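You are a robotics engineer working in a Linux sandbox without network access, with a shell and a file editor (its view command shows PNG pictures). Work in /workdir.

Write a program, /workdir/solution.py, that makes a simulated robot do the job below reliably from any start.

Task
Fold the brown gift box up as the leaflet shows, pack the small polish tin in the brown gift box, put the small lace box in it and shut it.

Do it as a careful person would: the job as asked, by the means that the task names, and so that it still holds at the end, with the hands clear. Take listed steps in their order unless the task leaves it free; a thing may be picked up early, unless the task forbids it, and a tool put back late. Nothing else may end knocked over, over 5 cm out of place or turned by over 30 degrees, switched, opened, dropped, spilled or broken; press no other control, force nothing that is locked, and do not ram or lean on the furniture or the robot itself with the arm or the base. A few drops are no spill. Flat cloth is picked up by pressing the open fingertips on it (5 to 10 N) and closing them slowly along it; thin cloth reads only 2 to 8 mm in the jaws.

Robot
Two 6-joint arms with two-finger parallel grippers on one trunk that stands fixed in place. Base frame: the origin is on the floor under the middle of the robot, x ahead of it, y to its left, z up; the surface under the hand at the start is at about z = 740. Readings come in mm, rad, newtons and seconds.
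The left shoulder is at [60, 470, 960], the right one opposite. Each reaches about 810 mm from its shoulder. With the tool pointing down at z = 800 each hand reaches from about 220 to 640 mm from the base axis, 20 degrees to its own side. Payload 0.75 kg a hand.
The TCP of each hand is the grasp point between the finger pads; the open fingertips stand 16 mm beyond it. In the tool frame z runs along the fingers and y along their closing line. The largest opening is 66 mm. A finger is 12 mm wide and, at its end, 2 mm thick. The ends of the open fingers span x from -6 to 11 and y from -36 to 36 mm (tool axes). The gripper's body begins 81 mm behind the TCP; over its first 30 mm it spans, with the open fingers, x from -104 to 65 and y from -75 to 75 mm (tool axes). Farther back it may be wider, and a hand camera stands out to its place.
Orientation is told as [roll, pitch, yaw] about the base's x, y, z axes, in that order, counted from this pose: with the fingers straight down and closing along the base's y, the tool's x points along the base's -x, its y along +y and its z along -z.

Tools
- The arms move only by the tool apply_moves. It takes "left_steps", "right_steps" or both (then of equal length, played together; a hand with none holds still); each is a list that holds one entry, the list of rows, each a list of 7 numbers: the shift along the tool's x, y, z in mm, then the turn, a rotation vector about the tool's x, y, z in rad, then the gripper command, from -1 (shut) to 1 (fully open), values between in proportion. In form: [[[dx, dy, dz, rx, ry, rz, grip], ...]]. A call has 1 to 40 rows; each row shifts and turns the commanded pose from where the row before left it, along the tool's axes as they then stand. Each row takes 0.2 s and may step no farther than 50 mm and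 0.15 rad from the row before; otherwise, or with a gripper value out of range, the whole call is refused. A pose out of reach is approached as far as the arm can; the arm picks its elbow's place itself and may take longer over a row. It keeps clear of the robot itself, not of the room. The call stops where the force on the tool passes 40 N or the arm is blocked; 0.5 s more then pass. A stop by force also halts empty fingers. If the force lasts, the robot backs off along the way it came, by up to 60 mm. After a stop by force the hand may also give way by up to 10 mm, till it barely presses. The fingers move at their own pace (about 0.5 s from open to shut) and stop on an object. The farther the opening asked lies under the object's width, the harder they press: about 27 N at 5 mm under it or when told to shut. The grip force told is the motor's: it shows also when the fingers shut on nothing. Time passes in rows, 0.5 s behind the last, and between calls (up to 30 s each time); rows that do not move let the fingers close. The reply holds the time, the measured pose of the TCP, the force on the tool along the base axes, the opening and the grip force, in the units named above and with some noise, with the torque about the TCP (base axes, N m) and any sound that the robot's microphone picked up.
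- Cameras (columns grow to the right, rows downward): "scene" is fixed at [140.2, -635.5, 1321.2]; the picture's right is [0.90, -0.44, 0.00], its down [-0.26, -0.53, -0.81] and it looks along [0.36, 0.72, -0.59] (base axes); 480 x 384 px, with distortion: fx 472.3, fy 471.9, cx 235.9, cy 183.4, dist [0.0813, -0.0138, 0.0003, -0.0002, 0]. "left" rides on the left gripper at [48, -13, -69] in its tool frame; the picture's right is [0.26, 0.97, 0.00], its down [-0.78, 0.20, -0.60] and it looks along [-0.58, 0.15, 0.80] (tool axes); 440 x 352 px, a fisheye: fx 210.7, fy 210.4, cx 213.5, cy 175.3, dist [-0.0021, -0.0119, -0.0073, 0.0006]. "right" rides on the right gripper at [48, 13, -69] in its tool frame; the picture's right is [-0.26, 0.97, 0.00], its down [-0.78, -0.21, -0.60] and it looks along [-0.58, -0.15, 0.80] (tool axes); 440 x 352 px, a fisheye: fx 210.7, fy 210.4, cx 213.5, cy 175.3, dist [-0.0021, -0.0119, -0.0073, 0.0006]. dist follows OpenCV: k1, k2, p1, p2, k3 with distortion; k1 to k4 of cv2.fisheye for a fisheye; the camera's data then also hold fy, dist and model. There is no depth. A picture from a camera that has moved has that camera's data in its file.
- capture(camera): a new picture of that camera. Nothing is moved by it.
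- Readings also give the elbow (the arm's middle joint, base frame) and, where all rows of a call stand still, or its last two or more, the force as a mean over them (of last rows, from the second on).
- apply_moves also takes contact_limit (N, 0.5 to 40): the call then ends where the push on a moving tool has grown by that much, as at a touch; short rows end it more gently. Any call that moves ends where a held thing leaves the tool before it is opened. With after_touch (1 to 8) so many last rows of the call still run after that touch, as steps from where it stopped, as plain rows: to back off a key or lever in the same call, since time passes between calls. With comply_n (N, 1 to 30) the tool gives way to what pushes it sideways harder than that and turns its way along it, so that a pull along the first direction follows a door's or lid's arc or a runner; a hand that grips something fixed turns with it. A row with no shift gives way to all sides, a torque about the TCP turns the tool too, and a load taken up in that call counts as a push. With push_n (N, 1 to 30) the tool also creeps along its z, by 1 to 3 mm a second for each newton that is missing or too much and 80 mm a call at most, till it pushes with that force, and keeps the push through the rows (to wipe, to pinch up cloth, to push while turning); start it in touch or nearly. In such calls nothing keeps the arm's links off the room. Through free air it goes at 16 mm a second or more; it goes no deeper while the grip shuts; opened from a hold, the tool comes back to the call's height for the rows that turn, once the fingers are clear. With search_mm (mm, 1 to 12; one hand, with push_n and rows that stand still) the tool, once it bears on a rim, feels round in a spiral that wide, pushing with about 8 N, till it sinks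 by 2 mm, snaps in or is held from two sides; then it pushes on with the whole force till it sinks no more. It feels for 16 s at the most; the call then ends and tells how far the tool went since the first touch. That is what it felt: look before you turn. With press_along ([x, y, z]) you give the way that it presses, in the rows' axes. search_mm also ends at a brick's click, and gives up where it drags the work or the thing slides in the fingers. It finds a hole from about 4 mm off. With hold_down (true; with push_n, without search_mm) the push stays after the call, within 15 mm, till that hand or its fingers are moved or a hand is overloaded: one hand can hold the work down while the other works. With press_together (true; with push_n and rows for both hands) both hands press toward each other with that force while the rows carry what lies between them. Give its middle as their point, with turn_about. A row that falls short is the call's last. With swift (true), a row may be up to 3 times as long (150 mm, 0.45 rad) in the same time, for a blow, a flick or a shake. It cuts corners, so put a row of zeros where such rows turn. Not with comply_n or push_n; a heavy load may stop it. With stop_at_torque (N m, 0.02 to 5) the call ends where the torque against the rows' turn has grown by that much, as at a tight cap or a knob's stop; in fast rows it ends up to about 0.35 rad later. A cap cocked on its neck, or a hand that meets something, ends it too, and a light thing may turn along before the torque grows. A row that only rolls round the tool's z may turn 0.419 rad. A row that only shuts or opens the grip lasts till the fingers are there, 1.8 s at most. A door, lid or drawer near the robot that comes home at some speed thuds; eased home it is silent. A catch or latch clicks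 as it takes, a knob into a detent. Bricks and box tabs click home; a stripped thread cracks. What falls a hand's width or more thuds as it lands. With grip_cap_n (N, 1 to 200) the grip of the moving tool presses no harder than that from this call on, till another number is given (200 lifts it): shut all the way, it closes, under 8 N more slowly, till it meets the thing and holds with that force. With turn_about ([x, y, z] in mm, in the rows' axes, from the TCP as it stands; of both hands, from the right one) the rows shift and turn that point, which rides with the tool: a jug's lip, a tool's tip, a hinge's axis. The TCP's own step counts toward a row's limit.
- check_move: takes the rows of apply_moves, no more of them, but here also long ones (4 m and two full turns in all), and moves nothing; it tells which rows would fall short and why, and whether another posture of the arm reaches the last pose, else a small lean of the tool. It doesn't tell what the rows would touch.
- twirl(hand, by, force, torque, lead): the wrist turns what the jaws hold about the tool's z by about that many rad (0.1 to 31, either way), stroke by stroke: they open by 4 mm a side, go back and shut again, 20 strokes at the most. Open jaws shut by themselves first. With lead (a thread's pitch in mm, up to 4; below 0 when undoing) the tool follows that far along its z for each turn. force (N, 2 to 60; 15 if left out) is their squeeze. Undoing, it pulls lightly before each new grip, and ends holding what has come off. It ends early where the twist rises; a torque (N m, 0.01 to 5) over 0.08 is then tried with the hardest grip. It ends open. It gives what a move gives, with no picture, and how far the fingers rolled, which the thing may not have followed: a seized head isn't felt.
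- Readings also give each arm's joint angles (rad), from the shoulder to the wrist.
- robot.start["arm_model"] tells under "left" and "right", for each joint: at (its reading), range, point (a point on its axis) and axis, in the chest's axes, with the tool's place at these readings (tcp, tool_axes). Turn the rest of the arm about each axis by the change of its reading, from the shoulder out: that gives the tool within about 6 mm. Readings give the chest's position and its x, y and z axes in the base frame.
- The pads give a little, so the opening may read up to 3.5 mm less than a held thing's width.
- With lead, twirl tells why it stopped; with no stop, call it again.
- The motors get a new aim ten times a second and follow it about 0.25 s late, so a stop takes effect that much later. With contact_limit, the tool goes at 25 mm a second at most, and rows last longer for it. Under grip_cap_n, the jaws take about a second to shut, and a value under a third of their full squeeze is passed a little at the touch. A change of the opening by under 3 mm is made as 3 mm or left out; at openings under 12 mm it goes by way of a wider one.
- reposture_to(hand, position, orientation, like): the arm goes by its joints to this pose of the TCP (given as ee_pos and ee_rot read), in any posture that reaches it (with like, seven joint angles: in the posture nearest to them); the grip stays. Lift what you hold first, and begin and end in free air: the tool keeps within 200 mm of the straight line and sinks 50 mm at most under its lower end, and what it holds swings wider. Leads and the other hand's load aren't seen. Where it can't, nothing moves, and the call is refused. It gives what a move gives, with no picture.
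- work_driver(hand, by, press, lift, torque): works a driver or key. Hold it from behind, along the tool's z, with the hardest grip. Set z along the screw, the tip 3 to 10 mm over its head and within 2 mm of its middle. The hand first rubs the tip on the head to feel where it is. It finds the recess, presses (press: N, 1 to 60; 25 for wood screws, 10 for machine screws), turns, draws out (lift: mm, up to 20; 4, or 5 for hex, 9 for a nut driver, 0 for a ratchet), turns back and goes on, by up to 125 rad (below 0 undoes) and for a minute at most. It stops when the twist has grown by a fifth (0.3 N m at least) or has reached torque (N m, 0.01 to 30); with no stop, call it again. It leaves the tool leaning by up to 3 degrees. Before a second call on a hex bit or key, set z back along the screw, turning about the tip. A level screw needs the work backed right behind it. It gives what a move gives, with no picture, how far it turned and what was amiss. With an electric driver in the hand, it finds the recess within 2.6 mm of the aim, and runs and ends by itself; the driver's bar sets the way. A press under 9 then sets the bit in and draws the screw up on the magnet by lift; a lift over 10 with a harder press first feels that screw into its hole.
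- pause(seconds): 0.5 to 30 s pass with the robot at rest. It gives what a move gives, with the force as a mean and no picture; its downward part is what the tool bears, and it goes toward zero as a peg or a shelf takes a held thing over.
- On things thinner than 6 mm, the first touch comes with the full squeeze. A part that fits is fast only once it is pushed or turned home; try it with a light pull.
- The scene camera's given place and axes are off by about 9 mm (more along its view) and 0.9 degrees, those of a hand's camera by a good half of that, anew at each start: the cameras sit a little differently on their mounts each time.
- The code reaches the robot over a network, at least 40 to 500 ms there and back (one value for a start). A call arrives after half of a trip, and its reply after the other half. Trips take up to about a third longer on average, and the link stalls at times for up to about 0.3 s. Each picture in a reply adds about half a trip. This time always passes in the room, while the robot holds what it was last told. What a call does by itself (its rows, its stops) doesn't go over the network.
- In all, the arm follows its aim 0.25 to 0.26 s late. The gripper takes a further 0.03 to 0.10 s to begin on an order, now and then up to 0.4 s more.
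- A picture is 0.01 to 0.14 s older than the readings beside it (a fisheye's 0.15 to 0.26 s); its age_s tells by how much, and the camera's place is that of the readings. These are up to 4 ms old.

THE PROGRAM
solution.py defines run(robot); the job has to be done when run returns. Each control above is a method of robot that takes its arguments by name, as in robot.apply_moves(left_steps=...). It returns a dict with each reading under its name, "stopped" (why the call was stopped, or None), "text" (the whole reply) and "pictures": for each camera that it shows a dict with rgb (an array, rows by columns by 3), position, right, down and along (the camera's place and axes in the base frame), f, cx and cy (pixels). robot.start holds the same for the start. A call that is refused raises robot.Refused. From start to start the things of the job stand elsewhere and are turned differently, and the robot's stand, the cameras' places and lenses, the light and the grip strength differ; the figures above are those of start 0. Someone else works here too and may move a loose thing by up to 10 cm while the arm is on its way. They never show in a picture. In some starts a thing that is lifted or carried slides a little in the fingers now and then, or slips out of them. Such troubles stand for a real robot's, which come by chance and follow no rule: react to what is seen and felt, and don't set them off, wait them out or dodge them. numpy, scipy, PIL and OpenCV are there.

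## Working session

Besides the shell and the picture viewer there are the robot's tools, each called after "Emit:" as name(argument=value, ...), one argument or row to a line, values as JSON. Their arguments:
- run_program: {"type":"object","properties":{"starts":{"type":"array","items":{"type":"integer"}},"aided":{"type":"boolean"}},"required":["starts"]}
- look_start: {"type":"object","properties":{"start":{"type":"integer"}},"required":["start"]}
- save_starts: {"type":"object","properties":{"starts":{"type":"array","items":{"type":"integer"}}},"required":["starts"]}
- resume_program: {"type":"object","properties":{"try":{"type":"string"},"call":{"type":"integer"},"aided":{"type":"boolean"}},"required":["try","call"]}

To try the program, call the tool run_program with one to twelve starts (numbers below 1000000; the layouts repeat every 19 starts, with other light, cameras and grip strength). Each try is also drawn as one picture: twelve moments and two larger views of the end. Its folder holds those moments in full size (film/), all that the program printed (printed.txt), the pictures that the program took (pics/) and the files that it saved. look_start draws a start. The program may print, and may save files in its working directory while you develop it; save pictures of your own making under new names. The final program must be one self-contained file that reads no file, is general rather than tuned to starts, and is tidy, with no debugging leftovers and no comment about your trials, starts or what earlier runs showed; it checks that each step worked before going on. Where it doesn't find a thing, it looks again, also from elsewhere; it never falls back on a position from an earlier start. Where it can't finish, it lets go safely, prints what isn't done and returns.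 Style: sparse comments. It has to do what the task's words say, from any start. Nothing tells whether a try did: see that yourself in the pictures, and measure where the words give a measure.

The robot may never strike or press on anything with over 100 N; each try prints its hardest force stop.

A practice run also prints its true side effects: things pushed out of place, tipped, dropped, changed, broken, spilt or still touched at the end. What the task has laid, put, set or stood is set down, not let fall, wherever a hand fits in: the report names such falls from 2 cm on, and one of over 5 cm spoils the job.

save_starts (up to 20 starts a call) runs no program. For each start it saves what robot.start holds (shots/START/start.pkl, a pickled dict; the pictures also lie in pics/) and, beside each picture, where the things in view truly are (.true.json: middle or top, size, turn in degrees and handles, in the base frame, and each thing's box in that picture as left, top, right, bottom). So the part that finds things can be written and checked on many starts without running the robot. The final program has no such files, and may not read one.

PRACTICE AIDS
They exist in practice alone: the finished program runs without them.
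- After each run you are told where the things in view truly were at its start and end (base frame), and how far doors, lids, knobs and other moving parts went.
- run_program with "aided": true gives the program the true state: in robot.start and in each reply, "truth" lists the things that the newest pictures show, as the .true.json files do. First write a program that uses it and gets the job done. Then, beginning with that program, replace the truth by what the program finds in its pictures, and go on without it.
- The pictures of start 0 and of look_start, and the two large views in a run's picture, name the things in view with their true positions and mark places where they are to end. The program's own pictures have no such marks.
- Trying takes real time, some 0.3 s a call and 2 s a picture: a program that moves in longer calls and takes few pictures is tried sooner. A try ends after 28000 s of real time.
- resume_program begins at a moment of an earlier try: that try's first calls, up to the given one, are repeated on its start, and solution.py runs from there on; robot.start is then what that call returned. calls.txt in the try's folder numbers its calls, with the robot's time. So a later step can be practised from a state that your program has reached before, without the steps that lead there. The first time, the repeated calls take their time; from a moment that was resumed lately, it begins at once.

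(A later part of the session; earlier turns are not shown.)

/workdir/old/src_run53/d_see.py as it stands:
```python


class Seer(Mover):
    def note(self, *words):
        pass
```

```bash
cd /workdir && cat src/d_see.py
```

```text
SPACING = 5.


def edge_samples():
    """Points along each panel's outline: panel, place, direction, and the crease they lie on, if any."""
    rows = []
    for k, (name, (_, at, axes, line)) in enumerate(PANELS.items()):
        for a, b in zip(line, np.roll(line, -1, 0)):
            length = norm(b - a)
            if length < 9:
                continue
            along = (b - a) / length
            out = np.cross(along, UP) * np.sign(np.cross(along, UP) @ (a - line.mean(0)))
            hinges = [i for i, (child, (parent, at, axes, _)) in enumerate(PANELS.items()) if parent and name in (child, parent)
                      and max(abs((a - at) @ axes[:, 1]), abs((b - at) @ axes[:, 1])) < .5]
            for t in np.linspace(3, length - 3, max(2, int(length / SPACING))):
                rows.append((k, a + along * t, along, out, hinges[0] if hinges else 0))
    return [np.array(column) for column in zip(*rows)]


OWNER, SPOT, ALONG, OUTWARD, HINGE = edge_samples()
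FACES = [(line[:, :2], np.cross(np.roll(line, -1, 0) - line, UP)[:, :2]) for *_, line in PANELS.values()]
FACES = [(n, (n * a).sum(1)) for a, n in ((a, n / norm(n, axis=1)[:, None] * np.sign((n * (a - a.mean(0))).sum(1))[:, None]) for a, n in FACES)]


def stacked(box):
    return [np.array(column) for column in zip(*box.frames().values())]


def seen_edges(box, eye):
    """The panels' edges that show from this place: panel, point and direction in the flat blank's frame."""
    Rs, ts = stacked(box)
    eyes = np.einsum('kji,kj->ki', Rs, eye - ts)
    side = np.sign(eyes[OWNER, 2])
    bend = np.tan(rad(np.clip([0] + [box[k] for k in CREASES], -100, 100)) / 2)[HINGE]
    face = SPOT + CARD / 2 * side[:, None] * (UP - OUTWARD * bend[:, None])
    sight = eyes[OWNER] - SPOT
    sight /= norm(sight, axis=1)[:, None]
    cut = (HINGE == 0) & ((sight * OUTWARD).sum(1) > .45)
    keep = (HINGE == 0) | (abs(bend) > .25)
    index = np.r_[np.flatnonzero(keep), np.flatnonzero(cut)]
    spots = np.r_[face[keep], (SPOT - CARD / 2 * side[:, None] * UP)[cut]]
    world = np.einsum('nij,nj->ni', Rs[OWNER[index]], spots) + ts[OWNER[index]]
    shows = world[:, 2] > TABLE + 1
    for k, (normals, limits) in enumerate(FACES):
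        local = (world - ts[k]) @ Rs[k]
        ray = eyes[k] - local
        share = (np.sign(eyes[k, 2]) * CARD * .3 - local[:, 2]) / np.where(abs(ray[:, 2]) < 1e-6, 1e-6, ray[:, 2])
        hit = (local + share[:, None] * ray)[:, :2]
        shows &= ~((share > 0) & (share < 1) & (hit @ normals.T < limits + .3).all(1) & (OWNER[index] != k))
    return OWNER[index][shows], spots[shows], ALONG[index][shows]


def blur(image, sigma):
    return cv2.GaussianBlur(image, (0, 0), sigma)


def sample(image, u):
    """An image's values at complex pixel places, nought outside."""
    flat = u.reshape(-1, u.shape[-1])
    values = cv2.remap(image, flat.real.astype(np.float32), flat.imag.astype(np.float32), cv2.INTER_LINEAR)
    return values.reshape(u.shape + image.shape[2:])


class View:
    """A picture and where it was taken from. Pixel places are complex numbers."""

    def __init__(self, picture):
        self.picture, self.rgb = picture, blur(np.asarray(picture['rgb'], np.float32), .6)
        u, _, vt = np.linalg.svd(np.column_stack([picture[k] for k in ('right', 'down', 'along')]))
        self.R, self.p = u @ vt, np.array(picture['position'], float)
        red, green, blue = np.moveaxis(self.rgb, -1, 0)
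        dark = cv2.morphologyEx(np.uint8((abs(red - blue) < 22 + 18 * (blue > red)) & (green < 100)), cv2.MORPH_OPEN, np.ones((4, 4)))
        labels = cv2.connectedComponents(dark)[1]
        self.robot = cv2.dilate(dark * np.isin(labels, np.r_[labels[0], labels[-1], labels[:, 0], labels[:, -1]]), np.ones((5, 5))) > 0
        self.clear = np.float32(cv2.dilate(dark, np.ones((7, 7))) == 0)
        log = np.log(self.rgb + 30)
        self.light, self.hue = log @ np.float32([.3, .5, .2]), blur(log @ np.float32([-1, 2, -1]), .9)
        self.yellow = log[..., 1] - log[..., 2]
        tensor = sum((cv2.Scharr(c, -1, 1, 0) + 1j * cv2.Scharr(c, -1, 0, 1)) ** 2 for c in (self.light / 32, self.hue / 14))
        size = np.sqrt(abs(tensor))
        tensor *= self.clear * 2 / (size + blur(size, 2.5) + .02) ** 2
        self.edges = {0: np.dstack([tensor.real, tensor.imag]).astype(np.float32)}

    def project(self, points, pose=None):
        c, d = self.picture, self.picture['dist']
        R, p = pose or (self.R, self.p)
        x, y, z = np.moveaxis(np.float32((points - p) @ R) if np.size(points) > 3e4 else (points - p) @ R, -1, 0)
        r = np.sqrt(x * x + y * y) + 1e-9
        if c['model'] == 'fisheye':
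            t, last = np.minimum(np.arctan2(r, z), 1.5), d[2] + d[3]
        else:
            t, last = np.minimum(r / np.maximum(z, 1e-3), 1.4), d[4]
        scale = t * (1 + t * t * (float(d[0]) + t * t * (float(d[1]) + t * t * float(last)))) / r
        return c['cx'] + c['f'] * x * scale + 1j * (c['cy'] + c['fy'] * y * scale)

    def response(self, u, along, sigma):
        """How much of an edge that runs this way there is at these pixels: about 1 at the most."""
        if sigma not in self.edges:
            self.edges[sigma] = (blur(self.edges[0], sigma) - blur(self.edges[0], 3 * sigma)) * np.hypot(1, sigma) * 1.7
        across = -(along / (abs(along) + 1e-9)) ** 2
        values = sample(self.edges[sigma], u)
        return values[..., 0] * across.real + values[..., 1] * across.imag

    def support(self, points, steps, sigma, shifts=None):
        """The length in pixels of these edges that the picture bears out, less a share of all that it could."""
        u = self.project(points)
        along = self.project(points + steps) - u
        if shifts is not None:
            u = self.project(points + shifts[:, None])
        return (self.response(u, along, sigma) - .1 * sample(self.clear, u)) @ np.minimum(abs(along), 6)

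    def match(self, points, steps, reach):
        """For each edge point its normal, the nearest edge in the picture along that, and a weight."""
        u = self.project(points)
        along = self.project(points + steps) - u
        normal, s = 1j * along / (abs(along) + 1e-9), np.arange(-reach - .5, reach + .6, .5)
        profile = self.response(u[:, None] + normal[:, None] * s, along[:, None], 0)
        a, b, c = profile[:, :-2], profile[:, 1:-1], profile[:, 2:]
        merit = np.where((b >= a) & (b > c), b, 0) * np.exp(-.7 * (s[1:-1] / reach) ** 2)
        i, k = np.arange(len(u)), merit.argmax(1)
        offset = s[k + 1] + .25 * (a - c)[i, k] / np.minimum((a - 2 * b + c)[i, k], -1e-6)
        weight = np.clip(merit[i, k] * 2 - .2, 0, 1) * np.minimum(abs(along) / 4, 1)
        return normal, u + normal * np.where(weight > 0, offset, 0), weight


def solve(errors, x, prior, spread, weight, scale, rounds=3):
    """Robust least squares on pixel errors, with each unknown drawn toward its prior."""
    for _ in range(rounds):
        e = errors(x)
        J = np.stack([(errors(x + step) - e) * 100 for step in np.diag(np.minimum(spread, 5) / 100)], 1)
        J *= spread / np.minimum(spread, 5)
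        w = weight / (1 + (e / scale) ** 2) ** 1.5 / (scale + 1) ** 2
        x = x - spread * np.linalg.solve(J.T @ (J * w[:, None]) + np.eye(len(x)), J.T @ (w * e) + (x - prior) / spread)
    return x


def placed(box, edges):
    owner, spots, along = edges
    Rs, ts = stacked(box)
    return np.einsum('nij,nj->ni', Rs[owner], spots) + ts[owner], np.einsum('nij,nj->ni', Rs[owner], along) * SPACING


def outline(box, view):
    return placed(box, seen_edges(box, view.p))


def support(views, box, sigma):
    return sum(view.support(*outline(box, view), sigma) for view in views)


def slide(views, box, reach, swing, step):
    """The places on the table, within reach and swing of the box's own, that the pictures bear out best."""
    shifts = grid(*[np.arange(-reach, reach + 1, step)] * 2, [0])
    turns = np.arange(-swing, swing + .1, step * .4)
    centre, scores = box.at([0, 0, 0]), 0
    for view in views:
        points, steps = [a[::int(step / 2)] for a in outline(box, view)]
        scores += np.array([view.support((points - centre) @ S.T + centre, steps @ S.T, step * .4, shifts)
                            for S in turn(2, rad(turns))]) if len(points) else np.zeros((len(turns), len(shifts)))
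    found = []
    for _ in range(4):
        i, k = np.unravel_index(scores.argmax(), scores.shape)
        found.append(box.but({'x': box['x'] + shifts[k, 0], 'y': box['y'] + shifts[k, 1], 'yaw': box['yaw'] + turns[i]}))
        scores[np.ix_(abs(turns - turns[i]) < step * 1.3, norm(shifts - shifts[k], axis=1) < step * 3)] = -np.inf
    return found


def refine(views, box, prior, spread, reaches=(5, 3, 2)):
    keys = list(spread)
    for reach in reaches:
        edges = [seen_edges(box, view.p) for view in views]
        matches = [view.match(*placed(box, e), reach) for view, e in zip(views, edges)]
        normal, target, weight = map(np.concatenate, zip(*matches))

        def errors(x):
            Rs, ts = stacked(box.but(dict(zip(keys, x))))
            u = [view.project(np.einsum('nij,nj->ni', Rs[owner], spots) + ts[owner]) for view, (owner, spots, _) in zip(views, edges)]
            return ((np.concatenate(u) - target) / normal).real

        x = solve(errors, *(np.array([b[k] for k in keys], float) for b in (box, prior, spread)), weight, reach * .35, 2)
        box = box.but(dict(zip(keys, x)))
    return box


def agreement(views, box):
    """Of the edges that should show: the share that does, and their length in pixels."""
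    found = length = 1e-3
    for view in views:
        points, steps = outline(box, view)
        u = view.project(points)
        share = np.minimum(abs(view.project(points + steps) - u), 6) * sample(view.clear, u)
        _, target, weight = view.match(points, steps, 2)
        found, length = found + share @ ((weight > .1) & (abs(target - u) < 1.5)), length + share.sum()
    return found / length, length


def track(views, prior, loose, reach=24, swing=8):
    """The box as the pictures show it; loose gives the range of each angle that may have changed much."""
    spread = {'x': 50, 'y': 50, 'yaw': 20, 'z': .2, 'rock': .2, 'roll': .2, **{k: 3 for k in CREASES}, **{k: 30 for k in loose}}

    def merit(box, sigma=1):
        return support(views, box, sigma) - sum(min(abs(box[k] - prior[k]) * .7, 20) for k in loose)

    def best_of(boxes, reaches):
        return max((refine(views, box, prior, spread, reaches) for box in boxes), key=merit)

    box = best_of(slide(views, prior, reach, swing, 4 if reach < 40 else 8), (4, 2) if reach < 40 else (7, 4, 2))
    for _ in range(3):
        before = merit(box)
        for name, (low, high) in loose.items():
            angles = np.arange(low, high + 1, 3 if name in CREASES else 1)
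            scores = np.r_[-np.inf, [merit(box.but({name: a}), 1.5) for a in angles], -np.inf]
            peaks = [i for i in np.argsort(-scores[1:-1]) if scores[i + 1] >= max(scores[i], scores[i + 2])]
            box = max(box, best_of([box.but({name: angles[i]}) for i in peaks[:3]], (3, 2)), key=merit)
        box = max(box, best_of(slide(views, box, 6, 1.6, 2)[:2], (2, 2)), key=merit)
        if merit(box) < before + 8:
            break
    return refine(views, box, prior, spread, (2,))


def aligned(view, edges, reaches):
    """The camera pose at which the picture fits these edges, with its support."""
    R, p, x = view.R, view.p, np.zeros(6)
    points, steps = edges
    pivot = points.mean(0)

    def pose(x):
        return from_vec(x[3:]) @ R, pivot + from_vec(x[3:]) @ (p - pivot) + x[:3]

    for reach in reaches:
        view.R, view.p = pose(x)
        normal, target, weight = view.match(points, steps, reach)
        x = solve(lambda x: ((view.project(points, pose(x)) - target) / normal).real, x, 0 * x,
                  np.repeat([20, .04], 3), weight, reach * .35)
    view.R, view.p = pose(x)
    score = view.support(points, steps, 1)
    view.R, view.p = R, p
    return score, pose(x)


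CELL = 5
FLOOR_PLAN = grid(range(100, 1000, CELL), range(-750, 750, CELL), [TABLE + CARD]).reshape(180, 300, 3)


def find_blank(view):
    """The flat blank anywhere on the table, or None. The view's pose is made to fit it."""
    u = view.project(FLOOR_PLAN)
    seen = sample(view.clear, u)
    cardlike = sample(np.clip(view.hue, -.12, .12) / .06 + view.yellow / .25 + view.light / .6, u)
    cardlike -= np.median(cardlike[seen > .5])
    guesses = []
    for yaw in range(0, 360, 6):
        shape = np.zeros((141, 141), np.float32)
        for *_, line in PANELS.values():
            cv2.fillPoly(shape, [np.int32(np.round(line @ turn(2, rad(yaw)).T / CELL + 70))[:, 1::-1]], 1)
        near = blur(shape, 5)
        sums = [[cv2.filter2D(seen * cardlike ** k, -1, kernel / kernel.sum(), borderType=cv2.BORDER_CONSTANT) for k in range(3)]
                for kernel in (shape * (1.3 - near), near * (1 - shape))]
        (inner, spread), (outer, _) = [(b / (a + .02), c / (a + .02) - (b / (a + .02)) ** 2) for a, b, c in sums]
        merit = (inner - outer) / np.sqrt(abs(spread) + .2) * np.sqrt(abs(sums[0][0] * sums[1][0]))
        k = np.unravel_index(merit.argmax(), merit.shape)
        guesses.append((merit[k], Box(*FLOOR_PLAN[k][:2], yaw)))
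    results = []
    for _, box in sorted(guesses, key=lambda guess: -guess[0])[:8]:
        results.append((*aligned(view, outline(box, view), (18, 12, 8, 5, 3, 2)), box))
    view.score, (view.R, view.p), box = max(results, key=lambda result: result[0])
    return box if view.score > 70 and agreement([view], box)[0] > .7 else None


def on_board(flat):
    return np.c_[flat[:, 0], .45 * flat[:, 1] - 96, .89 * flat[:, 1]]


def find_leaflet(views, near, reach=480):
    """Blocks that cover the white board which leans on its stand near this place."""
    rim = np.r_[grid((-210, 210), range(30, 290, 48)), grid(range(-180, 181, 60), (0, 297))]
    outward = np.r_[grid((-1, 1), np.zeros(6)), grid(np.zeros(7), (-1, 1))]
    whites = [np.dstack([blur(view.rgb[..., 2], 1) / np.percentile(view.rgb[..., 2], 99.5), view.clear]) for view in views]
    yaws = np.arange(0, 360, 6)
    for reach, step, margin in ((reach, 24, 18), (30, 5, 7)):
        places = near + grid(*[np.arange(-reach, reach + 1, step)] * 2, [0])
        points = on_board(np.r_[rim - margin * outward, rim + margin * outward])
        scores = np.zeros((len(yaws), len(places)))
        for (i, S), (view, white) in itertools.product(enumerate(turn(2, rad(yaws))), zip(views, whites)):
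            inner, outer = np.split(sample(white, view.project(points @ S.T + places[:, None])), 2, 1)
            contrast = np.clip(inner[..., 0] - outer[..., 0], -.1, .25) + np.minimum(inner[..., 0] - .7, 0)
            scores[i] += (contrast * inner[..., 1] * outer[..., 1]).mean(1)
        i, k = np.unravel_index((scores * np.exp(-norm(places - near, axis=1) / 900)).argmax(), scores.shape)
< truncated lines 292-327 >
...locks, rims, ruled_out=()):
    """The middle of the foot of the tin or the lace box, its axes, and each picture's support for them."""
    rim, outward, height = SHAPES[name]
    rim, outward = np.r_[rim, -rim], np.r_[outward, -outward]
    warmth = [np.where(view.robot, np.nan, view.rgb[..., 0] - view.rgb[..., 2]) for view in views]
    masks = [np.log(abs(w) / 12 + 1) * 1.6 if name == 'tin' else np.clip(w, -60, 0) / 35 for w in warmth]
    origin, yaws = near, np.arange(0, 1 if name == 'tin' else 180, 20)
    for reach, step in ((reach, 7), (7, 1)):
        places = near + grid(*[np.arange(-reach, reach + 1, step)] * 2, [0])
        allowed = np.min([inside(rims, places)] + [norm(places - p, axis=1) - 40 for p in ruled_out], 0)
        places = places[allowed >= min(allowed.max(), -step)]
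        scores = np.zeros((len(yaws), len(places), len(views)))
        shows = [distance_to(blocks, places + (view.p - places) * np.linspace(.02, .8, 8)[:, None, None]).min(0) > 18 for view in views]
        for (i, S), (k, view) in itertools.product(enumerate(turn(2, rad(yaws))), enumerate(views)):
            normals, margin = outward @ S.T, np.clip(norm(view.p - near) / 55, step + 2, 9)
            points = places[:, None] + rim @ S.T + ((view.p - places) @ normals.T < 27)[..., None] * height * UP
            inner, outer = (sample(masks[k], view.project(points + m * normals)) for m in (-margin, margin))
            scores[i, :, k] = np.minimum(*np.split(np.tanh(np.nan_to_num(outer - inner)), 2, 1)).mean(1) * shows[k]
        i, k = np.unravel_index(((np.maximum(scores, 0) ** 3).sum(2) / (1 + norm(places - origin, axis=1) / 500)).argmax(), scores.shape[:2])
        near, S, yaws = places[k], turn(2, rad(yaws[i])), yaws[i] + np.arange(-15, 16, 1.5) if len(yaws) > 1 else yaws
    return near, S, scores[i, norm(places - near, axis=1) < 5].max(0)


def lettered(view, place):
    """Whether a top at the tin's height there is printed, unlike a jar's plain lid."""
    return sample(view.light, view.project(place + grid(*[range(-12, 13, 4)] * 2, [19]))[None]).std() > .25


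def carried(view, box, to_box):
    """Moves a view along with the box that it was fitted to."""
    S = to_box.axes() @ box.axes().T
    view.R, view.p = S @ view.R, S @ (view.p - box.at([0, 0, 0])) + to_box.at([0, 0, 0])
    return view


class Seer(Mover):
    def __init__(self, robot):
        super().__init__(robot)
        self.box, self.mount, self.errors = None, {}, {h: np.zeros(12) for h in HANDS}
        for hand, arm in self.arm.items():
            view, (p, R) = View(robot.start['pictures'][hand]), arm.pose(arm.q)
            self.mount[hand] = R.T @ view.R, R.T @ (view.p - p)

    def camera(self, hand, q, errors):
        """A hand camera's true pose; errors are the joints' offsets and the mount's shift and turn."""
        p, R = self.arm[hand].pose(q + errors[:6])
        return R @ from_vec(errors[9:]) @ self.mount[hand][0], p + R @ (self.mount[hand][1] + errors[6:9])

    def view(self, camera, picture=None):
        view = View(picture or self.robot.capture(camera=camera)['pictures'][camera])
        view.camera = camera
        if camera in HANDS:
            R = view.R @ self.mount[camera][0].T
            view.q = self.arm[camera].solve(view.p - R @ self.mount[camera][1], R)[0]
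            view.R, view.p = self.camera(camera, view.q, self.errors[camera])
        return view

    def survey(self):
        """Finds the blank and the leaflet roughly, if need be from other places high above the table."""
        views = [self.view(*item) for item in self.robot.start['pictures'].items()]
        for hand, arm in self.arm.items():
            self.anchor(hand)
        for heading in (30, 0, 60, -30, None):
            found = [(view, box) for view in views for box in [find_blank(view)] if box]
            if found and max(view.score for view, _ in found) > 110 or heading is None:
                break
            for hand, side in zip(HANDS, (-1, 1)):
                p = self.arm[hand].shoulder + turn(2, rad(side * heading)) @ [340, 0, 110]
                self.travel(hand, p, aim(side * heading, 10), WIDE, [block((0, -900, 0), (900, 900, 1020))])
            views = [self.view(camera) for camera in ('scene', *HANDS)]
        if not found:
            raise Trouble('the flat box is nowhere to be seen')
        self.box = max(found, key=lambda item: item[0].score)[1]
        self.leaflet = find_leaflet([carried(view, box, self.box) for view, box in found], self.box.at([0, 0, 0]))

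    def vantages(self, hand, count, seed):
        """Poses as unlike each other as may be, from which the hand's camera sees the blank."""
        arm, target = self.arm[hand], self.box.at([0, 50, 0])
        heading = deg(np.arctan2(*(target - arm.shoulder)[1::-1]))
        c = np.random.default_rng(seed).uniform((-40, -15, -35, -100, 230), (40, 40, 35, 100, 360), (3000, 5))
        Rs = aim(heading + c[:, 0], *c[:, 1:4].T)
        Rm, pm = self.mount[hand]
        sight = Rs @ Rm @ unit([0, -.3, 1])
        ps = target - sight * c[:, 4:] - Rs @ pm
        q, spare = arm.solve(ps, Rs)[:2]
        room = clearance(arm.balls(ps, Rs, WIDE), self.fixtures(), self.balls_of(OTHER[hand]), 0)
        good = np.flatnonzero((spare > 25) & (room > 60) & (ps[:, 2] > TABLE + 120) & (sight[:, 2] < -.66) & (abs(q[:, 3]) < 1.1))
        if len(good) < count:
            raise Trouble(f'the {hand} hand cannot get a look at the box')
        q = q[good] * (4, 2, 2, 1.5, 1.5, .6)
        chosen = [norm(q - q.mean(0), axis=1).argmax()]
        while len(chosen) < count:
            chosen.append(norm(q[:, None] - q[chosen], axis=2).min(1).argmax())
        return [(ps[good[i]], Rs[good[i]]) for i in sorted(chosen, key=lambda i: q[i, 5])]

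    def calibrate(self, seed):
        """Learns both arms' joint offsets and camera mounts from pictures of the flat blank."""
        views = []
        for hand in HANDS:
            for p, R in self.vantages(hand, 8, seed):
                self.travel(hand, p, R, WIDE, [block((0, -900, 0), (900, 900, TABLE + 90))], rest=2)
                view = self.view(hand)
                box = find_blank(view)
                if box:
                    views.append(carried(view, box, self.box))
            self.home(hand)
        return self.adjust(views)

    def adjust(self, views):
        keys = ['x', 'y', 'yaw', *CREASES]
        spread = np.r_[50, 50, 10, [.7] * len(CREASES), np.tile([.01, .01, .01, .035, .035, .06] + [5] * 3 + [.008] * 3, 2)]
        x = prior = np.r_[[self.box[k] for k in keys], np.zeros(24)]
        for scales in ((30, 10, 3, 1), (1, .6)):
            edges = [seen_edges(self.box, view.p) for view in views]
            normal, target, weight = map(np.concatenate, zip(*[view.match(*placed(self.box, e), 2) for view, e in zip(views, edges)]))

            def errors(x):
                self.box, self.errors = self.box.but(dict(zip(keys, x))), dict(zip(HANDS, np.split(x[len(keys):], 2)))
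                (Rs, ts), u = stacked(self.box), []
                for view, (owner, spots, _) in zip(views, edges):
                    view.R, view.p = self.camera(view.camera, view.q, self.errors[view.camera])
                    u.append(view.project(np.einsum('nij,nj->ni', Rs[owner], spots) + ts[owner]))
                return ((np.concatenate(u) - target) / normal).real

            for scale in scales:
                x = solve(errors, x, prior, spread, weight * .3, scale)
            errors(x)
        for hand in HANDS:
            self.arm[hand].offset = self.errors[hand][:6]
        return [view for view in views if agreement([view], self.box)[0] > .7]

    def get_bearings(self):
        """Calibrates the arms and finds the blank, the leaflet, the table's edges and the things to pack."""
        self.survey()
        for seed in range(3):
            views = self.calibrate(seed)
            self.note('calibrated', len(views), *[(deg(e[:6]), e[6:9]) for e in self.errors.values()])  # dev
            if min(sum(view.camera == h for view in views) for h in HANDS) >= 6:
                break
            self.look()
        else:
            raise Trouble('the pictures of the flat box do not agree')
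        self.margin = 13
        self.leaflet = find_leaflet(views, self.leaflet[0][1] * [1, 1, 0] + TABLE * UP, 72) if self.leaflet else \
            find_leaflet(views, self.box.at([0, 0, 0]))
        self.rims = find_rims(views, self.box, self.leaflet)
        self.locate('lace box', self.box.at([0, 0, 0]), views)
        self.locate('tin', self.things['lace box'][0], views)

    def peer(self, target, distance, unlike=()):
        """A picture from above a place, by the hand that gets there best and from a new side."""
        def plan(hand):
            heading = deg(np.arctan2(*(target - self.arm[hand].shoulder)[1::-1]))
            c = grid((0, 25, -25), range(-20, 41, 10), (0, 20, -20), (0, 40, 90))
            Rs, (Rm, pm) = aim(heading + c[:, 0], c[:, 1], c[:, 2]), self.mount[hand]
            sight = Rs @ Rm @ unit([0, -.4, 1])
            ps = target - sight * (distance + c[:, 3:]) - Rs @ pm
            liking = abs(c[:, 0]) / 25 + 12 * (1 + sight[:, 2]) + c[:, 3] / 40 + sum(3 * (sight @ other > .95) for other in unlike)
            i, cost = self.choose(hand, ps[:, None], Rs, WIDE, liking, self.box.blocks(), self.balls_of(OTHER[hand]))
            return dict(p=ps[i], R=Rs[i], cost=cost + norm(ps[i] - self.arm[hand].shoulder) / 200)

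        hand, best = self.cheapest(plan)
        self.travel(hand, best['p'], best['R'], WIDE, self.box.blocks(), rest=2)
        return self.view(hand)

    @staticmethod
    def cheapest(planner, *options):
        """The hand whose plan costs less, and that plan."""
        plans = []
        for hand, *choice in itertools.product(HANDS, *options):
            with contextlib.suppress(Blocked):
                plans.append((hand, planner(hand, *choice)))
        if not plans:
            raise Blocked('neither hand gets there')
        return min(plans, key=lambda item: item[1]['cost'])

    def locate(self, name, near, views=()):
        """Looks over the table, nearest places first, till one picture is beyond doubt or two from different sides agree."""
        views, checked = list(views), []
        targets = sorted(grid((330, 480), range(-450, 451, 180), [TABLE]), key=lambda p: norm(p - near))
        targets = [p for p in [near, *targets] if inside(self.rims, p) > -60]
        while len(checked) < 12:
            blocks = self.leaflet + self.box.blocks(['base'])
            ruled_out = [p for p in checked if sum(norm(p - other) < 30 for other in checked) > 1]
            place, S, scores = find_thing(views, name, near, 420, blocks, self.rims, ruled_out) if views else (near, None, np.zeros(1))
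            self.note('locate', name, place, np.sort(scores)[-3:].round(2).tolist())  # dev
            sights = [unit(place - view.p) for view, score in zip(views, scores) if score > .6]
            plain = any(score > .8 and norm(place - view.p) < 400 and (name != 'tin' or lettered(view, place)) for view, score in zip(views, scores))
            if plain or scores.max() > .72 and any(a @ b < .97 for a in sights for b in sights):
                self.things[name] = self.grounded(place), S
                return
            with contextlib.suppress(Blocked):
                if scores.max() > (.72 if targets else .35):
                    checked.append(place)
                    views.append(self.peer(place, 240, sights))
                elif targets:
                    views.append(self.peer(targets.pop(0), 310))
                else:
                    break
        raise Trouble(f'the {name} is nowhere to be seen')

    def grounded(self, place):
        local = (place - self.box.at([0, 0, 0])) @ self.box.axes()
        return np.r_[place[:2], TABLE + CARD * (abs(local[:2]) < (86, 66)).all()]

    def home(self, *hands, aside=0):
        """The hands go to where their cameras see the box; one that is hemmed in waits for the other."""
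        centre, queue = self.box.at([0, 30, 0]), list(hands)
        for turns, hand in enumerate(queue):
            span = (centre - self.arm[hand].shoulder) * [1, 1, 0]
            c = grid(np.array([0, 12, -12, 24, -24]) + aside * np.sign(span[1]), (22, 32), (0, 40, 80, 130), (0, 50))
            Rs = aim(deg(np.arctan2(span[1], span[0])) + c[:, 0], c[:, 1])
            ps = centre + Rs[:, :, 1] @ turn(2, rad(90)).T * (170 + c[:, 2:3]) + (220 + c[:, 3:]) * UP
            liking = abs(c[:, 0] - c[0, 0]) / 12 + (c[:, 1] - 22) / 8 + c[:, 2] / 30 + c[:, 3] / 40
            try:
                i, _ = self.choose(hand, ps[:, None], Rs, WIDE, liking, self.box.blocks(), self.balls_of(OTHER[hand]))
                self.travel(hand, ps[i], Rs[i], WIDE, self.box.blocks(), rest=1)
            except Blocked:
                if turns or len(hands) < 2:
                    raise
                queue.append(hand)

    def fit(self, views, guesses, loose, *wide):
        box = max((track(views, guess, loose, *wide) for guess in guesses), key=lambda box: support(views, box, 1))
        self.note('fit', len(views), wide, '%.2f %d' % agreement(views, box), support(views, box, 1).round(), box=box)  # dev
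        return box, agreement(views, box)[0]

    def look(self, loose=None, others=()):
        """Finds the box again. In doubt, the hands look from other sides too, and the search is widened."""
        loose, guesses = loose or {}, [self.box, *others]
        views = [self.view(h) for h in HANDS]
        box, share = self.fit(views, guesses, loose)
        if share < .62:
            box, share = max((box, share), self.fit(views, guesses, loose, 120, 36), key=lambda item: item[1])
        if share < .62 or any(abs(box[k] - self.box[k]) > 14 for k in loose if 'ear' not in k or self.box[k] > 45):
            self.box = box if share > .62 else self.box
            for hand in HANDS:
                with contextlib.suppress(Blocked):
                    self.home(hand, aside=-50)
                    views.append(self.view(hand))
                    self.home(hand)
            box, share = self.fit(views, [box, *guesses], loose)
            if share < .58:
                box, share = self.fit(views, [box, *guesses], {**{k: (box[k] - 40, box[k] + 40) for k in CREASES}, **loose}, 160, 60)
        if share < .5:
            raise Trouble('the box is not to be made out')
        self.box = box

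    def glance(self, *hands, loose=None):
        """Finds the box from where the hands are, where it should be or else farther off."""
        views = [self.view(hand) for hand in hands]
        box, share = self.fit(views, [self.box], loose or {})
        if share < .55:
            box, share = max((box, share), self.fit(views, [self.box], loose or {}, 120, 36), key=lambda item: item[1])
        if share < .5:
            raise Trouble('the box is not where it was')
        self.box = box
```

```bash
cd /workdir && cat dev.py mk.py t2.py build.py ed.py; cat dry.py | head -40; cat vt.py | head -60
```

```text
"""harness: logging against truth, checkpoints"""
import sys,glob,pickle,os,time,traceback
from scipy.optimize import least_squares
SRC=''.join(open(f).read() for f in sorted(glob.glob('/workdir/src/*.py')))
open('/tmp/all.py','w').write(SRC); exec(compile(SRC,'/tmp/all.py','exec'))
np.set_printoptions(precision=1,suppress=True,linewidth=200)
DRY=bool(os.environ.get('DRY'))
def from_truth(t,box):
    t={x['name'][15:] or 'base':x for x in t if x['name'].startswith('brown gift box') and 'inside' not in x['name']}
    box=box.but({k:x['now'] for k,x in t.items() if 'now' in x})
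    if 'base' in t: box=box.but({'x':t['base']['centre'][0],'y':t['base']['centre'][1],'yaw':t['base']['yaw']%360})
    keys=['x','y','yaw','z','rock','roll']+[k for k in CREASES if k not in t]; v0=np.array([box[k] for k in keys],float)
    def res(v):
        F=box.but(dict(zip(keys,v))).frames(); r=[(v-v0)[3:]*.003]
        for k,x in t.items():
            if k=='base': r.append(F[k][1]-x['centre'])
            else:
                R,o=F[PANELS[k][0]]; a=R@PANELS[k][2][:,0]; d=x['pivot']-(R@PANELS[k][1]+o); r.append(d if 'ear' in k else d-a*(a@d))
        return np.concatenate(r)
    s=least_squares(res,v0,loss='soft_l1',max_nfev=15); x=s.x.copy(); x[3:]=(x[3:]+150)%360-150; return box.but(dict(zip(keys,x)))
def short(k): return ''.join(w[0] for w in k.split()) if ' ' in k else k
def show(box,old=None): return ' '.join(f'{short(k)}={v:.0f}' for k,v in box.v.items() if abs(v-(old[k] if old else 0))>(2 if old else 1.4))
def diff(a,b,t=3.5): return 'd(%.0f %.0f %.1f) '%(a['x']-b['x'],a['y']-b['y'],(a['yaw']-b['yaw']+180)%360-180)+' '.join(f'{short(k)}:{a[k]:.0f}/{b[k]:.0f}' for k in list(a.v)[3:] if abs(a[k]-b[k])>t)
class Spy:
    def __init__(s,robot,n): s.r=robot; s.n=n; s.start=robot.start; s.last=robot.start; s.Refused=getattr(robot,'Refused',Exception); s.sounds=[]; s.truth=[]
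    def __getattr__(s,k):
        def f(**kw):
            r=getattr(s.r,k)(**kw); s.n+=1; s.last=r
            s.truth=(s.truth if k=='capture' else [])+list(r.get('truth') or [])
            s.sounds+=[l[:250 if 'reach' in l else 60] for l in r['text'].split('\n') if any(w in l for w in('sound','click','thud','heard','out of reach'))]
            return r
        return f
Top=[c for c in list(globals().values()) if isinstance(c,type) and issubclass(c,Mover)][-1]
class Dev(Top):
    shown=None; verbose=False
    def note(s,*a,box=None):
        o=[]; ref=box or s.box
        for h,arm in s.arm.items():
            e=arm.tip()[0]-arm.goal()[0]
            if norm(e)>3.5 and ref and not box: o.append(h[0].upper()+'e'+str((ref.axes().T@e).round().astype(int)))
        t=s.robot.truth
        now=from_truth(t,ref) if ref and any('gift' in x['name'] for x in t) else None
        txt=''
        if now is not None: txt=show(now,s.shown); s.shown=now
        if box: txt=f'#{len(SHOTS)-1} '+(diff(box,now)+' | '+txt if now else show(box))
        if a[0] in('spot','locate'):
            for x in t[::-1]:
                if a[1] in x['name'] and 'goal' not in x['name']: txt=f"#{len(SHOTS)-1} true {np.array(x['centre'])} yaw {x.get('yaw')}"; break
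        print(s.robot.n,*a,*o,'|',txt,*s.robot.sounds,file=LOG,flush=True); s.robot.sounds=[]
    def send(s,rows,**k):
        r=Top.send(s,rows,**k)
        if s.verbose and not DRY:
            f=[x.name for x in traceback.extract_stack()[-4:-1]]
            s.note(' ',[x for x in f if x not in('move',)][-1],*[h[0].upper()+str((s.box.axes().T@(s.arm[h].tip()[0]-s.box.at([0,0,0]))).round().astype(int))+'w%.0f'%s.arm[h].opening for h in rows])
        if DRY:
            for h in rows:
                c=clearance(s.balls_of(h),s.fixtures()[:4],s.balls_of(OTHER[h]))
                if c<0: print(s.robot.n,'TIGHT',h,round(float(c)),round(float(clearance(s.balls_of(h),s.fixtures()[:4]))))
        return r
    def snap(s,c):
        if DRY: return
        r=s.robot.capture(camera=c); SHOTS.append(dict(cam=c,pic=r['pictures'][c],q={h:a.q.copy() for h,a in s.arm.items()},w={h:a.opening for h,a in s.arm.items()},truth=r.get('truth'),prior=s.box and s.box.v,n=s.robot.n,errors=dict(s.errors)))
        with open('shots.pkl','ab') as f: pickle.dump(SHOTS[-1],f)
        return r
    def view(s,c,picture=None):
        if picture is None: picture=s.robot.start['pictures'][c] if DRY else s.snap(c)['pictures'][c]
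        return Top.view(s,c,picture)
    def mark(s,name):
        d={k:v for k,v in s.__dict__.items() if k!='robot'}
        MARKS[name]=pickle.dumps((d,s.robot.n)); pickle.dump(MARKS,open('marks.pkl','wb')); print(f'== {name} call {s.robot.n} t={s.robot.last.get("time_s",0):.0f} cpu={time.process_time():.0f}',file=LOG,flush=True)
class DryDev(Dev):
    def get_bearings(s):
        from util import truth
        T=truth(s.robot.r.n); b=T['brown gift box']; s.box=Box(*b['centre'][:2],b['yaw']%360); s.margin=13
        for k,n in(('tin','small polish tin'),('lace box','small lace box')): s.things[k]=np.r_[T[n]['centre'][:2],TABLE],turn(2,rad(T[n].get('yaw') or 0))
        turned=s.box['y']<-150; near,S=np.array([730,-6,740.]),turn(2,rad(-97))
        s.rims=[(np.array([-1.,0,0]),-(308 if s.robot.r.n%19 in(1,11) else 258)),(np.array([0,-1.,0]),272)]
        if turned: near,S,s.rims=np.array([550,-515,740.]),turn(2,rad(-142)),[(unit([-1,1,0]),-428/2**.5)]
        s.leaflet=[block((-212,-98,0),(212,98,12),S,near),block((-212,0,0),(212,98,180),S,near),block((-212,0,0),(212,40,300),S@turn(0,-rad(27)),near-98*S[:,1])]
        for h in HANDS: s.anchor(h)
        s.home(*HANDS)
    def look(s,*a,**k): pass
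    glance=locate=look
    def spot(s,h,name,near,reach): s.things[name]=near,s.things[name][1] if reach>50 else s.box.axes()
SHOTS=[];MARKS={};LOG=None
def rundir(n,start=None): return sorted(glob.glob(f'/workdir/runs/{n:03d}_start{"*" if start is None else start}'))[0]
def log(*a): print(*a,file=LOG,flush=True)
def job(robot,run=None,mark=None,start=None):
    global LOG; LOG=sys.stdout if DRY else open('log.txt','w'); C=DryDev if DRY else Dev
    if run is None:
        j=C(Spy(robot,0))
        if not DRY: pickle.dump(robot.start,open('start.pkl','wb'))
    else:
        d,n=pickle.loads(pickle.load(open(rundir(run,start)+'/marks.pkl','rb'))[mark]); j=C.__new__(C); j.__dict__.update(d); j.robot=Spy(robot,n)
    if DRY: robot.job=j
    return j
def guarded(f):
    def run(robot):
        try: f(robot)
        except Exception: traceback.print_exc(limit=-4,file=LOG); LOG.flush()
    return run
"""python3 mk.py [run start 'mark' [nsteps]] -> writes the dev solution.py"""
import sys,pickle,glob
H="import sys; sys.path.insert(0,'/workdir')\nfrom dev import *\n@guarded\ndef run(robot):\n"
E="    j.mark('end'); j.snap('scene'); j.note('end')\n"
if len(sys.argv)<2:
    open('solution.py','w').write(H+"    j=job(robot); j.get_bearings(); log('leaflet',j.leaflet[0][1] if j.leaflet else None,'rims',[round(float(r[1])) for r in j.rims])\n    for step in j.plan(): step()\n"+E)
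else:
    run,start,key=int(sys.argv[1]),int(sys.argv[2]),sys.argv[3]; import os; os.environ['DRY']='1'; from dev import *
    M=pickle.load(open(rundir(run,start)+'/marks.pkl','rb')); name=[k for k in M if key in k][0]
    ORDER=['raising the lid','left side','right side','right front ear','left back ear','left front ear','right back ear','front wall','rolling','right lid wing','lid flap','left lid wing','back wall','tin','lace box','shutting']
    k=[i for i,o in enumerate(ORDER) if name.endswith(o) or name.startswith(o)][0]; n=int(sys.argv[4]) if len(sys.argv)>4 else 99
    open('solution.py','w').write(H+f"    j=job(robot,{run},{name!r},{start})\n    for step in list(j.plan())[{k}:{k+n}]: step()\n"+E)
    print(name,'try',os.path.basename(rundir(run,start)),'call',pickle.loads(M[name])[1])
import os; os.environ['DRY']='1'
from util import load
import dev; from dev import *
from dry_mock import Mock
dev.LOG=open('/dev/null','w')
def mk(n):
    r=Mock(n); j=DryDev(Spy(r,0)); r.job=j; j.get_bearings(); return j
BASE={'lid':16,'left side':90,'right side':90,**{k:90 for k in CREASES if 'ear' in k},**ROLLED}
if __name__=='__main__':
    j=mk(0)
    for name,place,top,extra in (('right lid wing',FOR_FLAP,160,{}),('lid flap',FOR_FLAP,130,{'right lid wing':95}),('left lid wing',FOR_LID,160,{'right lid wing':95,'lid flap':56})):
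        for d in ((0,0,0),(-8,5,4),(5,-10,-6)):
            j.box=Box(*np.add(place,d)).but({**BASE,**extra})
            h,p=j.cheapest(lambda h:j.plan_crease(h,name,top,0))
            print(name,h,round(p['cost'],1),((p['hold'][0]-j.box.at([0,0,0]))@j.box.axes()).round(),'tilt',deg(np.arccos(-p['hold'][1][2,2])).round())
"""src/*.py -> solution.py (self-contained, without the lines marked '# dev')"""
import glob
src=''.join(open(f).read() for f in sorted(glob.glob('/workdir/src/*.py')))
open('/workdir/solution.py','w').write(''.join(l for l in src.splitlines(True) if not l.rstrip().endswith('# dev')))
"""edit helpers"""
class F:
    def __init__(s,n): s.n='/workdir/src/'+n.removesuffix('.py')+'.py' if '/' not in n else n; s.s=open(s.n).read()
    def rep(s,a,b,new):
        i=s.s.index(a); j=s.s.index(b,i) if b else len(s.s); s.s=s.s[:i]+new+s.s[j:]; return s
    def sub(s,a,b):
        assert s.s.count(a)==1,(a,s.s.count(a)); s.s=s.s.replace(a,b); return s
    def save(s): open(s.n,'w').write(s.s)
"""kinematic dry run of solution.py: python3 dry.py [start]"""
import sys,os,runpy,time
os.environ['DRY']='1'
from util import load
import dev; from dev import *
from dry_mock import Mock
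os.makedirs('/tmp/dry',exist_ok=True); os.chdir('/tmp/dry'); t=time.time()
runpy.run_path('/workdir/solution.py')['run'](Mock(int(sys.argv[1]) if len(sys.argv)>1 else 0)); print('dry ok',round(time.time()-t,1),'s')
"""vision test helpers on recorded shots"""
import os; os.environ['DRY']='1'
import dev; from dev import *
from util import load,save,sheet,shots,truth
dev.LOG=sys.stdout
def offline(run,start,mark):
    st,n=pickle.loads(pickle.load(open(rundir(run,start)+'/marks.pkl','rb'))[mark]); j=Dev.__new__(Dev); j.__dict__.update(st)
    return j,shots(run,start)
def vw(j,s): return Top.view(j,s['cam'],s['pic'])
def draw(v,box,k=2,col=(0,255,0),im=None):
    im=cv2.resize(np.asarray(v.picture['rgb']),None,fx=k,fy=k,interpolation=cv2.INTER_CUBIC) if im is None else im
    for u in (v.project(outline(box,v)[0] if isinstance(box,Box) else box)+.5+.5j)*k-.5-.5j: cv2.circle(im,(int(round(u.real)),int(round(u.imag))),1 if k>1 else 0,col,-1)
    return im
def label(im,t): im=im.copy(); cv2.putText(im,str(t),(3,18),0,.6,(0,255,0),2); return im
```

```bash
cd /workdir && for s in 4 6 7 18 9 10 12 14 15 17; do echo "--- $s"; sed -n '/== rolling/,/== folding the right lid/p' runs/059_start$s/log.txt | cut -c1-230 | head -14; done
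```

```text
--- 4
== rolling the inner wall over call 233 t=0 cpu=76
233 rolling the inner wall over left 2.8 Le[-3  1  3] | 
241 over Le[2 2 3] | fw=91 wt=66 iw=13 rlw=-2
242 down Le[ 2  9 12] | wt=95 iw=36 rs=90 rfe=90 ls=90 lfe=90
243 pinched 16.8 Le[-2  6 13] Re[-1  5 -1] | x=424 y=10 iw=61
248 level 14.9 Le[-3  4 14] Re[-1  6 -1] | iw=65
248 TROUBLE the double wall is not between the fingers Le[-3  4 14] Re[-1  6 -1] | 
257 fit 2 () 0.75 2774 630.0 | #45 d(-1 -2 0.6) wt:62/56 iw:30/36 rfe:94/90 lfe:95/89 | fw=51 wt=56 iw=36 rlw=0
263 fit 4 () 0.76 5795 1585.0 | #47 d(-1 -1 0.5) rfe:94/90 lfe:93/89 | 
263 rolling the inner wall over left 3.4 | 
271 over | fw=54 wt=62
272 down Le[-2 10 25] | fw=90 wt=36 iw=83 rfe=93 lfe=101
273 pinched 9.4 Le[-8  6 25] Re[-1  6 -1] | x=428 y=5 yaw=191 wt=69 iw=104 lfe=91
274 level 8.6 Le[-8  5 25] Re[-1  6 -1] | wt=65 iw=112
--- 6
== rolling the inner wall over call 242 t=0 cpu=92
242 rolling the inner wall over left 2.9 Le[-2  0  4] | 
250 over Le[-1  3  4] | fw=91 wt=65 iw=13 rlw=-2
251 down Le[ 0  7 11] | fw=88 wt=97 iw=38 rs=91 rfe=90 ls=90 lfe=90
252 pinched 17.4 Le[-4  5 11] Re[ 1  5 -1] | x=425 fw=90 iw=60 rfe=92
257 level 13.9 Le[-4  2 11] Re[ 0  5 -2] | wt=82 iw=85 rfe=90
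257 TROUBLE the double wall is not between the fingers Le[-4  2 11] Re[ 0  5 -2] | 
266 fit 2 () 0.76 2726 775.0 | #59 d(-5 -1 0.0) wt:21/56 iw:68/47 | fw=51 wt=56 iw=47 rlw=0
272 fit 4 () 0.80 5535 1687.0 | #61 d(-5 -0 -0.3)  | 
272 shift right [420.  20. 197.] 0.0 | 
281 fit 2 () 0.81 2797 682.0 | #63 d(-5 -1 -0.2)  | x=423 y=22 yaw=197 rs=89
281 rolling the inner wall over left 5.9 | 
289 over Re[ 4  2 -1] | 
290 down Le[-3  6 16] Re[ 4  2 -2] | fw=80 wt=3 iw=118 rs=92 rfe=94 ls=92 lfe=100
--- 7
== rolling the inner wall over call 282 t=0 cpu=82
282 rolling the inner wall over left 2.8 Le[-2 -3 -1] Re[-4  1  3] | 
291 over Le[-12  -5   5] Re[ 2 11 -1] | y=-3 yaw=178 fw=91 wt=9 iw=4 lf=14 rfe=109 lfe=109
292 down Le[-16   9  45] Re[ 1 12 -1] | fw=84 wt=18 iw=12 rfe=93 lfe=93
293 pinched 0.0 Le[-17  13  44] Re[ 2 10 -1] | fw=72 wt=25 iw=16
294 level 0.0 Le[-17  11  43] Re[ 2 10 -1] | iw=14
294 TROUBLE the double wall is not between the fingers Le[-17  11  43] Re[ 2 10 -1] | 
302 fit 2 () 0.19 2346 -160.0 | #54 d(132 -67 36.5) z:-0/11 rock:-0/50 roll:-0/47 fw:92/45 wt:91/10 iw:87/4 lid:16/23 | x=304 y=114 yaw=162 z=11 rock=50 roll=47 fw=45 wt=10 iw=4 lid=23 rs=92 rlw=-2
302 fit 2 (120, 36) 0.26 2344 -31.0 | #54 d(110 -2 50.4) z:-0/11 rock:-0/50 roll:-0/47 fw:93/45 wt:90/10 iw:90/4 lid:17/23 | 
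308 fit 4 () 0.18 4497 -287.0 | #56 d(121 17 31.2) z:-0/40 rock:-0/36 roll:-0/49 fw:96/53 wt:91/13 iw:90/6 bw:-2/2 lid:16/24 | y=79 yaw=181 z=40 rock=36 roll=49 fw=53 wt=13 iw=6
308 fit 4 (160, 60) 0.26 3293 -39.0 | #56 d(285 101 -17.8) z:-0/40 rock:-0/36 roll:-0/49 fw:94/53 wt:87/13 iw:87/6 bw:-2/2 lid:15/24 rs:85/92 ls:113/87 lbe:98/88 llw:-31/1 | rlw=-5
Traceback (most recent call last):
  File "/tmp/all.py", line 1703, in <lambda>
    yield lambda: self.step('rolling the inner wall over', lambda box: box['front wall'] > 80 and box['wall top'] + box['inner wall'] > 165,
--- 18
== rolling the inner wall over call 226 t=0 cpu=72
226 rolling the inner wall over left 2.8 Le[-2 -1  4] | 
233 over | fw=91 wt=70 iw=13 rlw=-2
234 down Le[-1  4  7] | fw=88 wt=96 iw=47 rs=90 rfe=90 ls=90 lfe=90
235 pinched 18.6 Le[-2  4  9] | iw=61
240 level 13.4 Le[-3  1  9] | wt=79 iw=90
240 TROUBLE the double wall is not between the fingers Le[-3  1  9] | 
249 fit 2 () 0.76 2798 652.0 | #44 d(9 -5 -0.2) wt:60/56 iw:43/48 lfe:93/89 | fw=51 wt=56 iw=48 rlw=0
255 fit 4 () 0.75 5498 1443.0 | #46 d(9 -5 -0.3) wt:62/56 iw:42/48 rfe:93/89 | 
255 shift right [420.  20. 197.] 0.0 Le[ 2 -1  4] | 
264 fit 2 () 0.78 2762 655.0 | #48 d(9 -5 -0.1) wt:62/56 iw:42/48 rfe:94/89 | y=23
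264 rolling the inner wall over left 5.9 Le[2 1 3] | 
272 over | rlw=-2
273 down Le[-2  9 23] | fw=88 wt=41 iw=80 rs=92 rfe=96 lfe=94
--- 9
== rolling the inner wall over call 246 t=0 cpu=92
246 rolling the inner wall over left 2.7 | 
254 over Le[0 3 3] Re[ 4  1 -1] | fw=90 wt=68 iw=13 lbe=89
255 down Le[0 7 9] Re[ 3  1 -1] | wt=97 iw=42 rs=90 rfe=90
256 pinched 19.4 Le[-3  5  9] Re[ 2  3 -1] | x=419 iw=61
261 level 9.9 Le[-3  0  9] Re[ 2  4 -1] | wt=70 iw=106
270 seated Re[ 2  4 -3] | y=9 wt=90 iw=89 heard: click, click
277 fit 2 () 0.76 2702 698.0 | #61 d(1 -1 -0.3) wt:103/90 iw:86/89 lfe:93/90 | lbe=86
== folding the right lid wing call 277 t=0 cpu=103
--- 10
== rolling the inner wall over call 211 t=0 cpu=68
211 rolling the inner wall over left 2.8 Le[2 1 4] | 
217 over Le[1 3 3] | fw=90 wt=66 iw=13 rlw=-4
218 down Le[1 7 8] | wt=97 iw=42 rs=90 rfe=90 ls=90
219 pinched 18.0 Le[-2  4  9] Re[ 1  3 -2] | wt=94 iw=64
223 level 8.6 Le[-2  1  9] Re[ 0  4 -2] | wt=80 iw=100 heard: click, click
232 seated Le[-2  5  7] Re[ 3  4 -4] | y=7 wt=90 iw=89 rlw=0
239 fit 2 () 0.84 2653 762.0 | #41 d(-3 0 0.5) wt:96/90 iw:84/89 rfe:93/90 rlw:-3/0 lfe:94/90 | 
== folding the right lid wing call 239 t=0 cpu=75
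--- 12
== rolling the inner wall over call 214 t=0 cpu=68
214 rolling the inner wall over left 4.7 Le[3 0 4] | 
221 over | fw=90 wt=70 iw=13 rlw=-2
222 down Le[ 2  6 10] | fw=88 wt=97 iw=42 rfe=90 lfe=90
223 pinched 19.0 Le[-1  4 10] | x=421 y=4 fw=90 iw=61
228 level 10.8 Le[-1  1 10] | wt=69 iw=105
237 seated Le[2 3 3] Re[ 2  3 -1] | y=-1 wt=89 iw=90 rlw=0 heard: click, click
244 fit 2 () 0.80 2701 768.0 | #41 d(2 2 0.8) wt:103/89 iw:85/90 lfe:95/90 | 
== folding the right lid wing call 244 t=0 cpu=75
--- 14
== rolling the inner wall over call 215 t=0 cpu=75
215 rolling the inner wall over left 2.7 Re[ 1  4 -4] | 
223 over Re[ 4  1 -1] | fw=90 wt=71 iw=13
224 down Le[-2  3  7] Re[ 4  1 -1] | fw=88 wt=97 iw=49 rs=90 rfe=90 ls=90 lfe=90
225 pinched 19.0 Le[-3  3  9] Re[ 3  3 -1] | wt=94 iw=65
229 level 8.5 Le[-4 -2  9] Re[ 3  3 -1] | wt=80 iw=100 heard: click, click
238 seated Re[ 3  5 -3] | y=8 wt=90 iw=90
245 fit 2 () 0.79 2541 681.0 | #43 d(5 2 0.2) wt:101/90 | 
== folding the right lid wing call 245 t=0 cpu=83
--- 15
== rolling the inner wall over call 273 t=0 cpu=100
273 rolling the inner wall over left 2.7 Re[ 2 -1  2] | 
282 over Le[-4 -5  1] Re[ 6  4 -2] | x=402 y=-40 yaw=177 fw=69 wt=4 iw=4 lf=1
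283 down Le[-10  -2   7] Re[ 4  7 -1] | x=398 y=-42 yaw=168 fw=74
284 pinched 0.0 Le[-6  2  8] Re[ 4  7 -1] | fw=69
285 level 0.0 Re[ 4  7 -1] | fw=65
285 TROUBLE the double wall is not between the fingers Re[ 4  7 -1] | 
294 fit 2 () 0.17 2292 -156.0 | #66 d(36 30 31.6) fw:76/48 wt:53/1 iw:24/1 lf:1/11 | fw=48 lf=11 lfe=95
294 fit 2 (120, 36) 0.69 2535 551.0 | #66 d(1 -5 -0.1) iw:-6/1 lf:1/11 | 
300 fit 4 () 0.71 4661 1063.0 | #68 d(2 -5 -0.2) iw:-5/1 lf:1/11 | lfe=91
300 shift right [420.  20. 197.] 0.0 Le[ 1 -4  1] | 
309 fit 2 () 0.75 2646 598.0 | #70 d(3 -4 0.1) iw:-5/1 lf:2/11 | x=412 y=26 yaw=197 rs=90
309 rolling the inner wall over left 2.9 Le[-1 -4  2] | 
316 over Le[2 2 5] | fw=90 wt=66 iw=13 lf=2 rlw=-3
--- 17
== rolling the inner wall over call 233 t=0 cpu=73
233 rolling the inner wall over left 2.9 Le[-4 -2  3] | 
241 over | fw=88 wt=71 iw=13
242 down Le[-1  5  9] | wt=97 iw=45 rs=91 rfe=90 ls=90 lfe=90
243 pinched 18.2 Le[-2  3 10] | iw=63
247 level 10.3 Le[-3  0 10] | wt=69 iw=106
256 seated Le[-2  3  6] Re[ 6  5 -2] | y=8 wt=89 iw=90 heard: click, click
263 fit 2 () 0.82 2624 796.0 | #45 d(3 -2 0.1) wt:96/90 iw:84/90 lfe:96/90 | 
== folding the right lid wing call 263 t=0 cpu=81
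```

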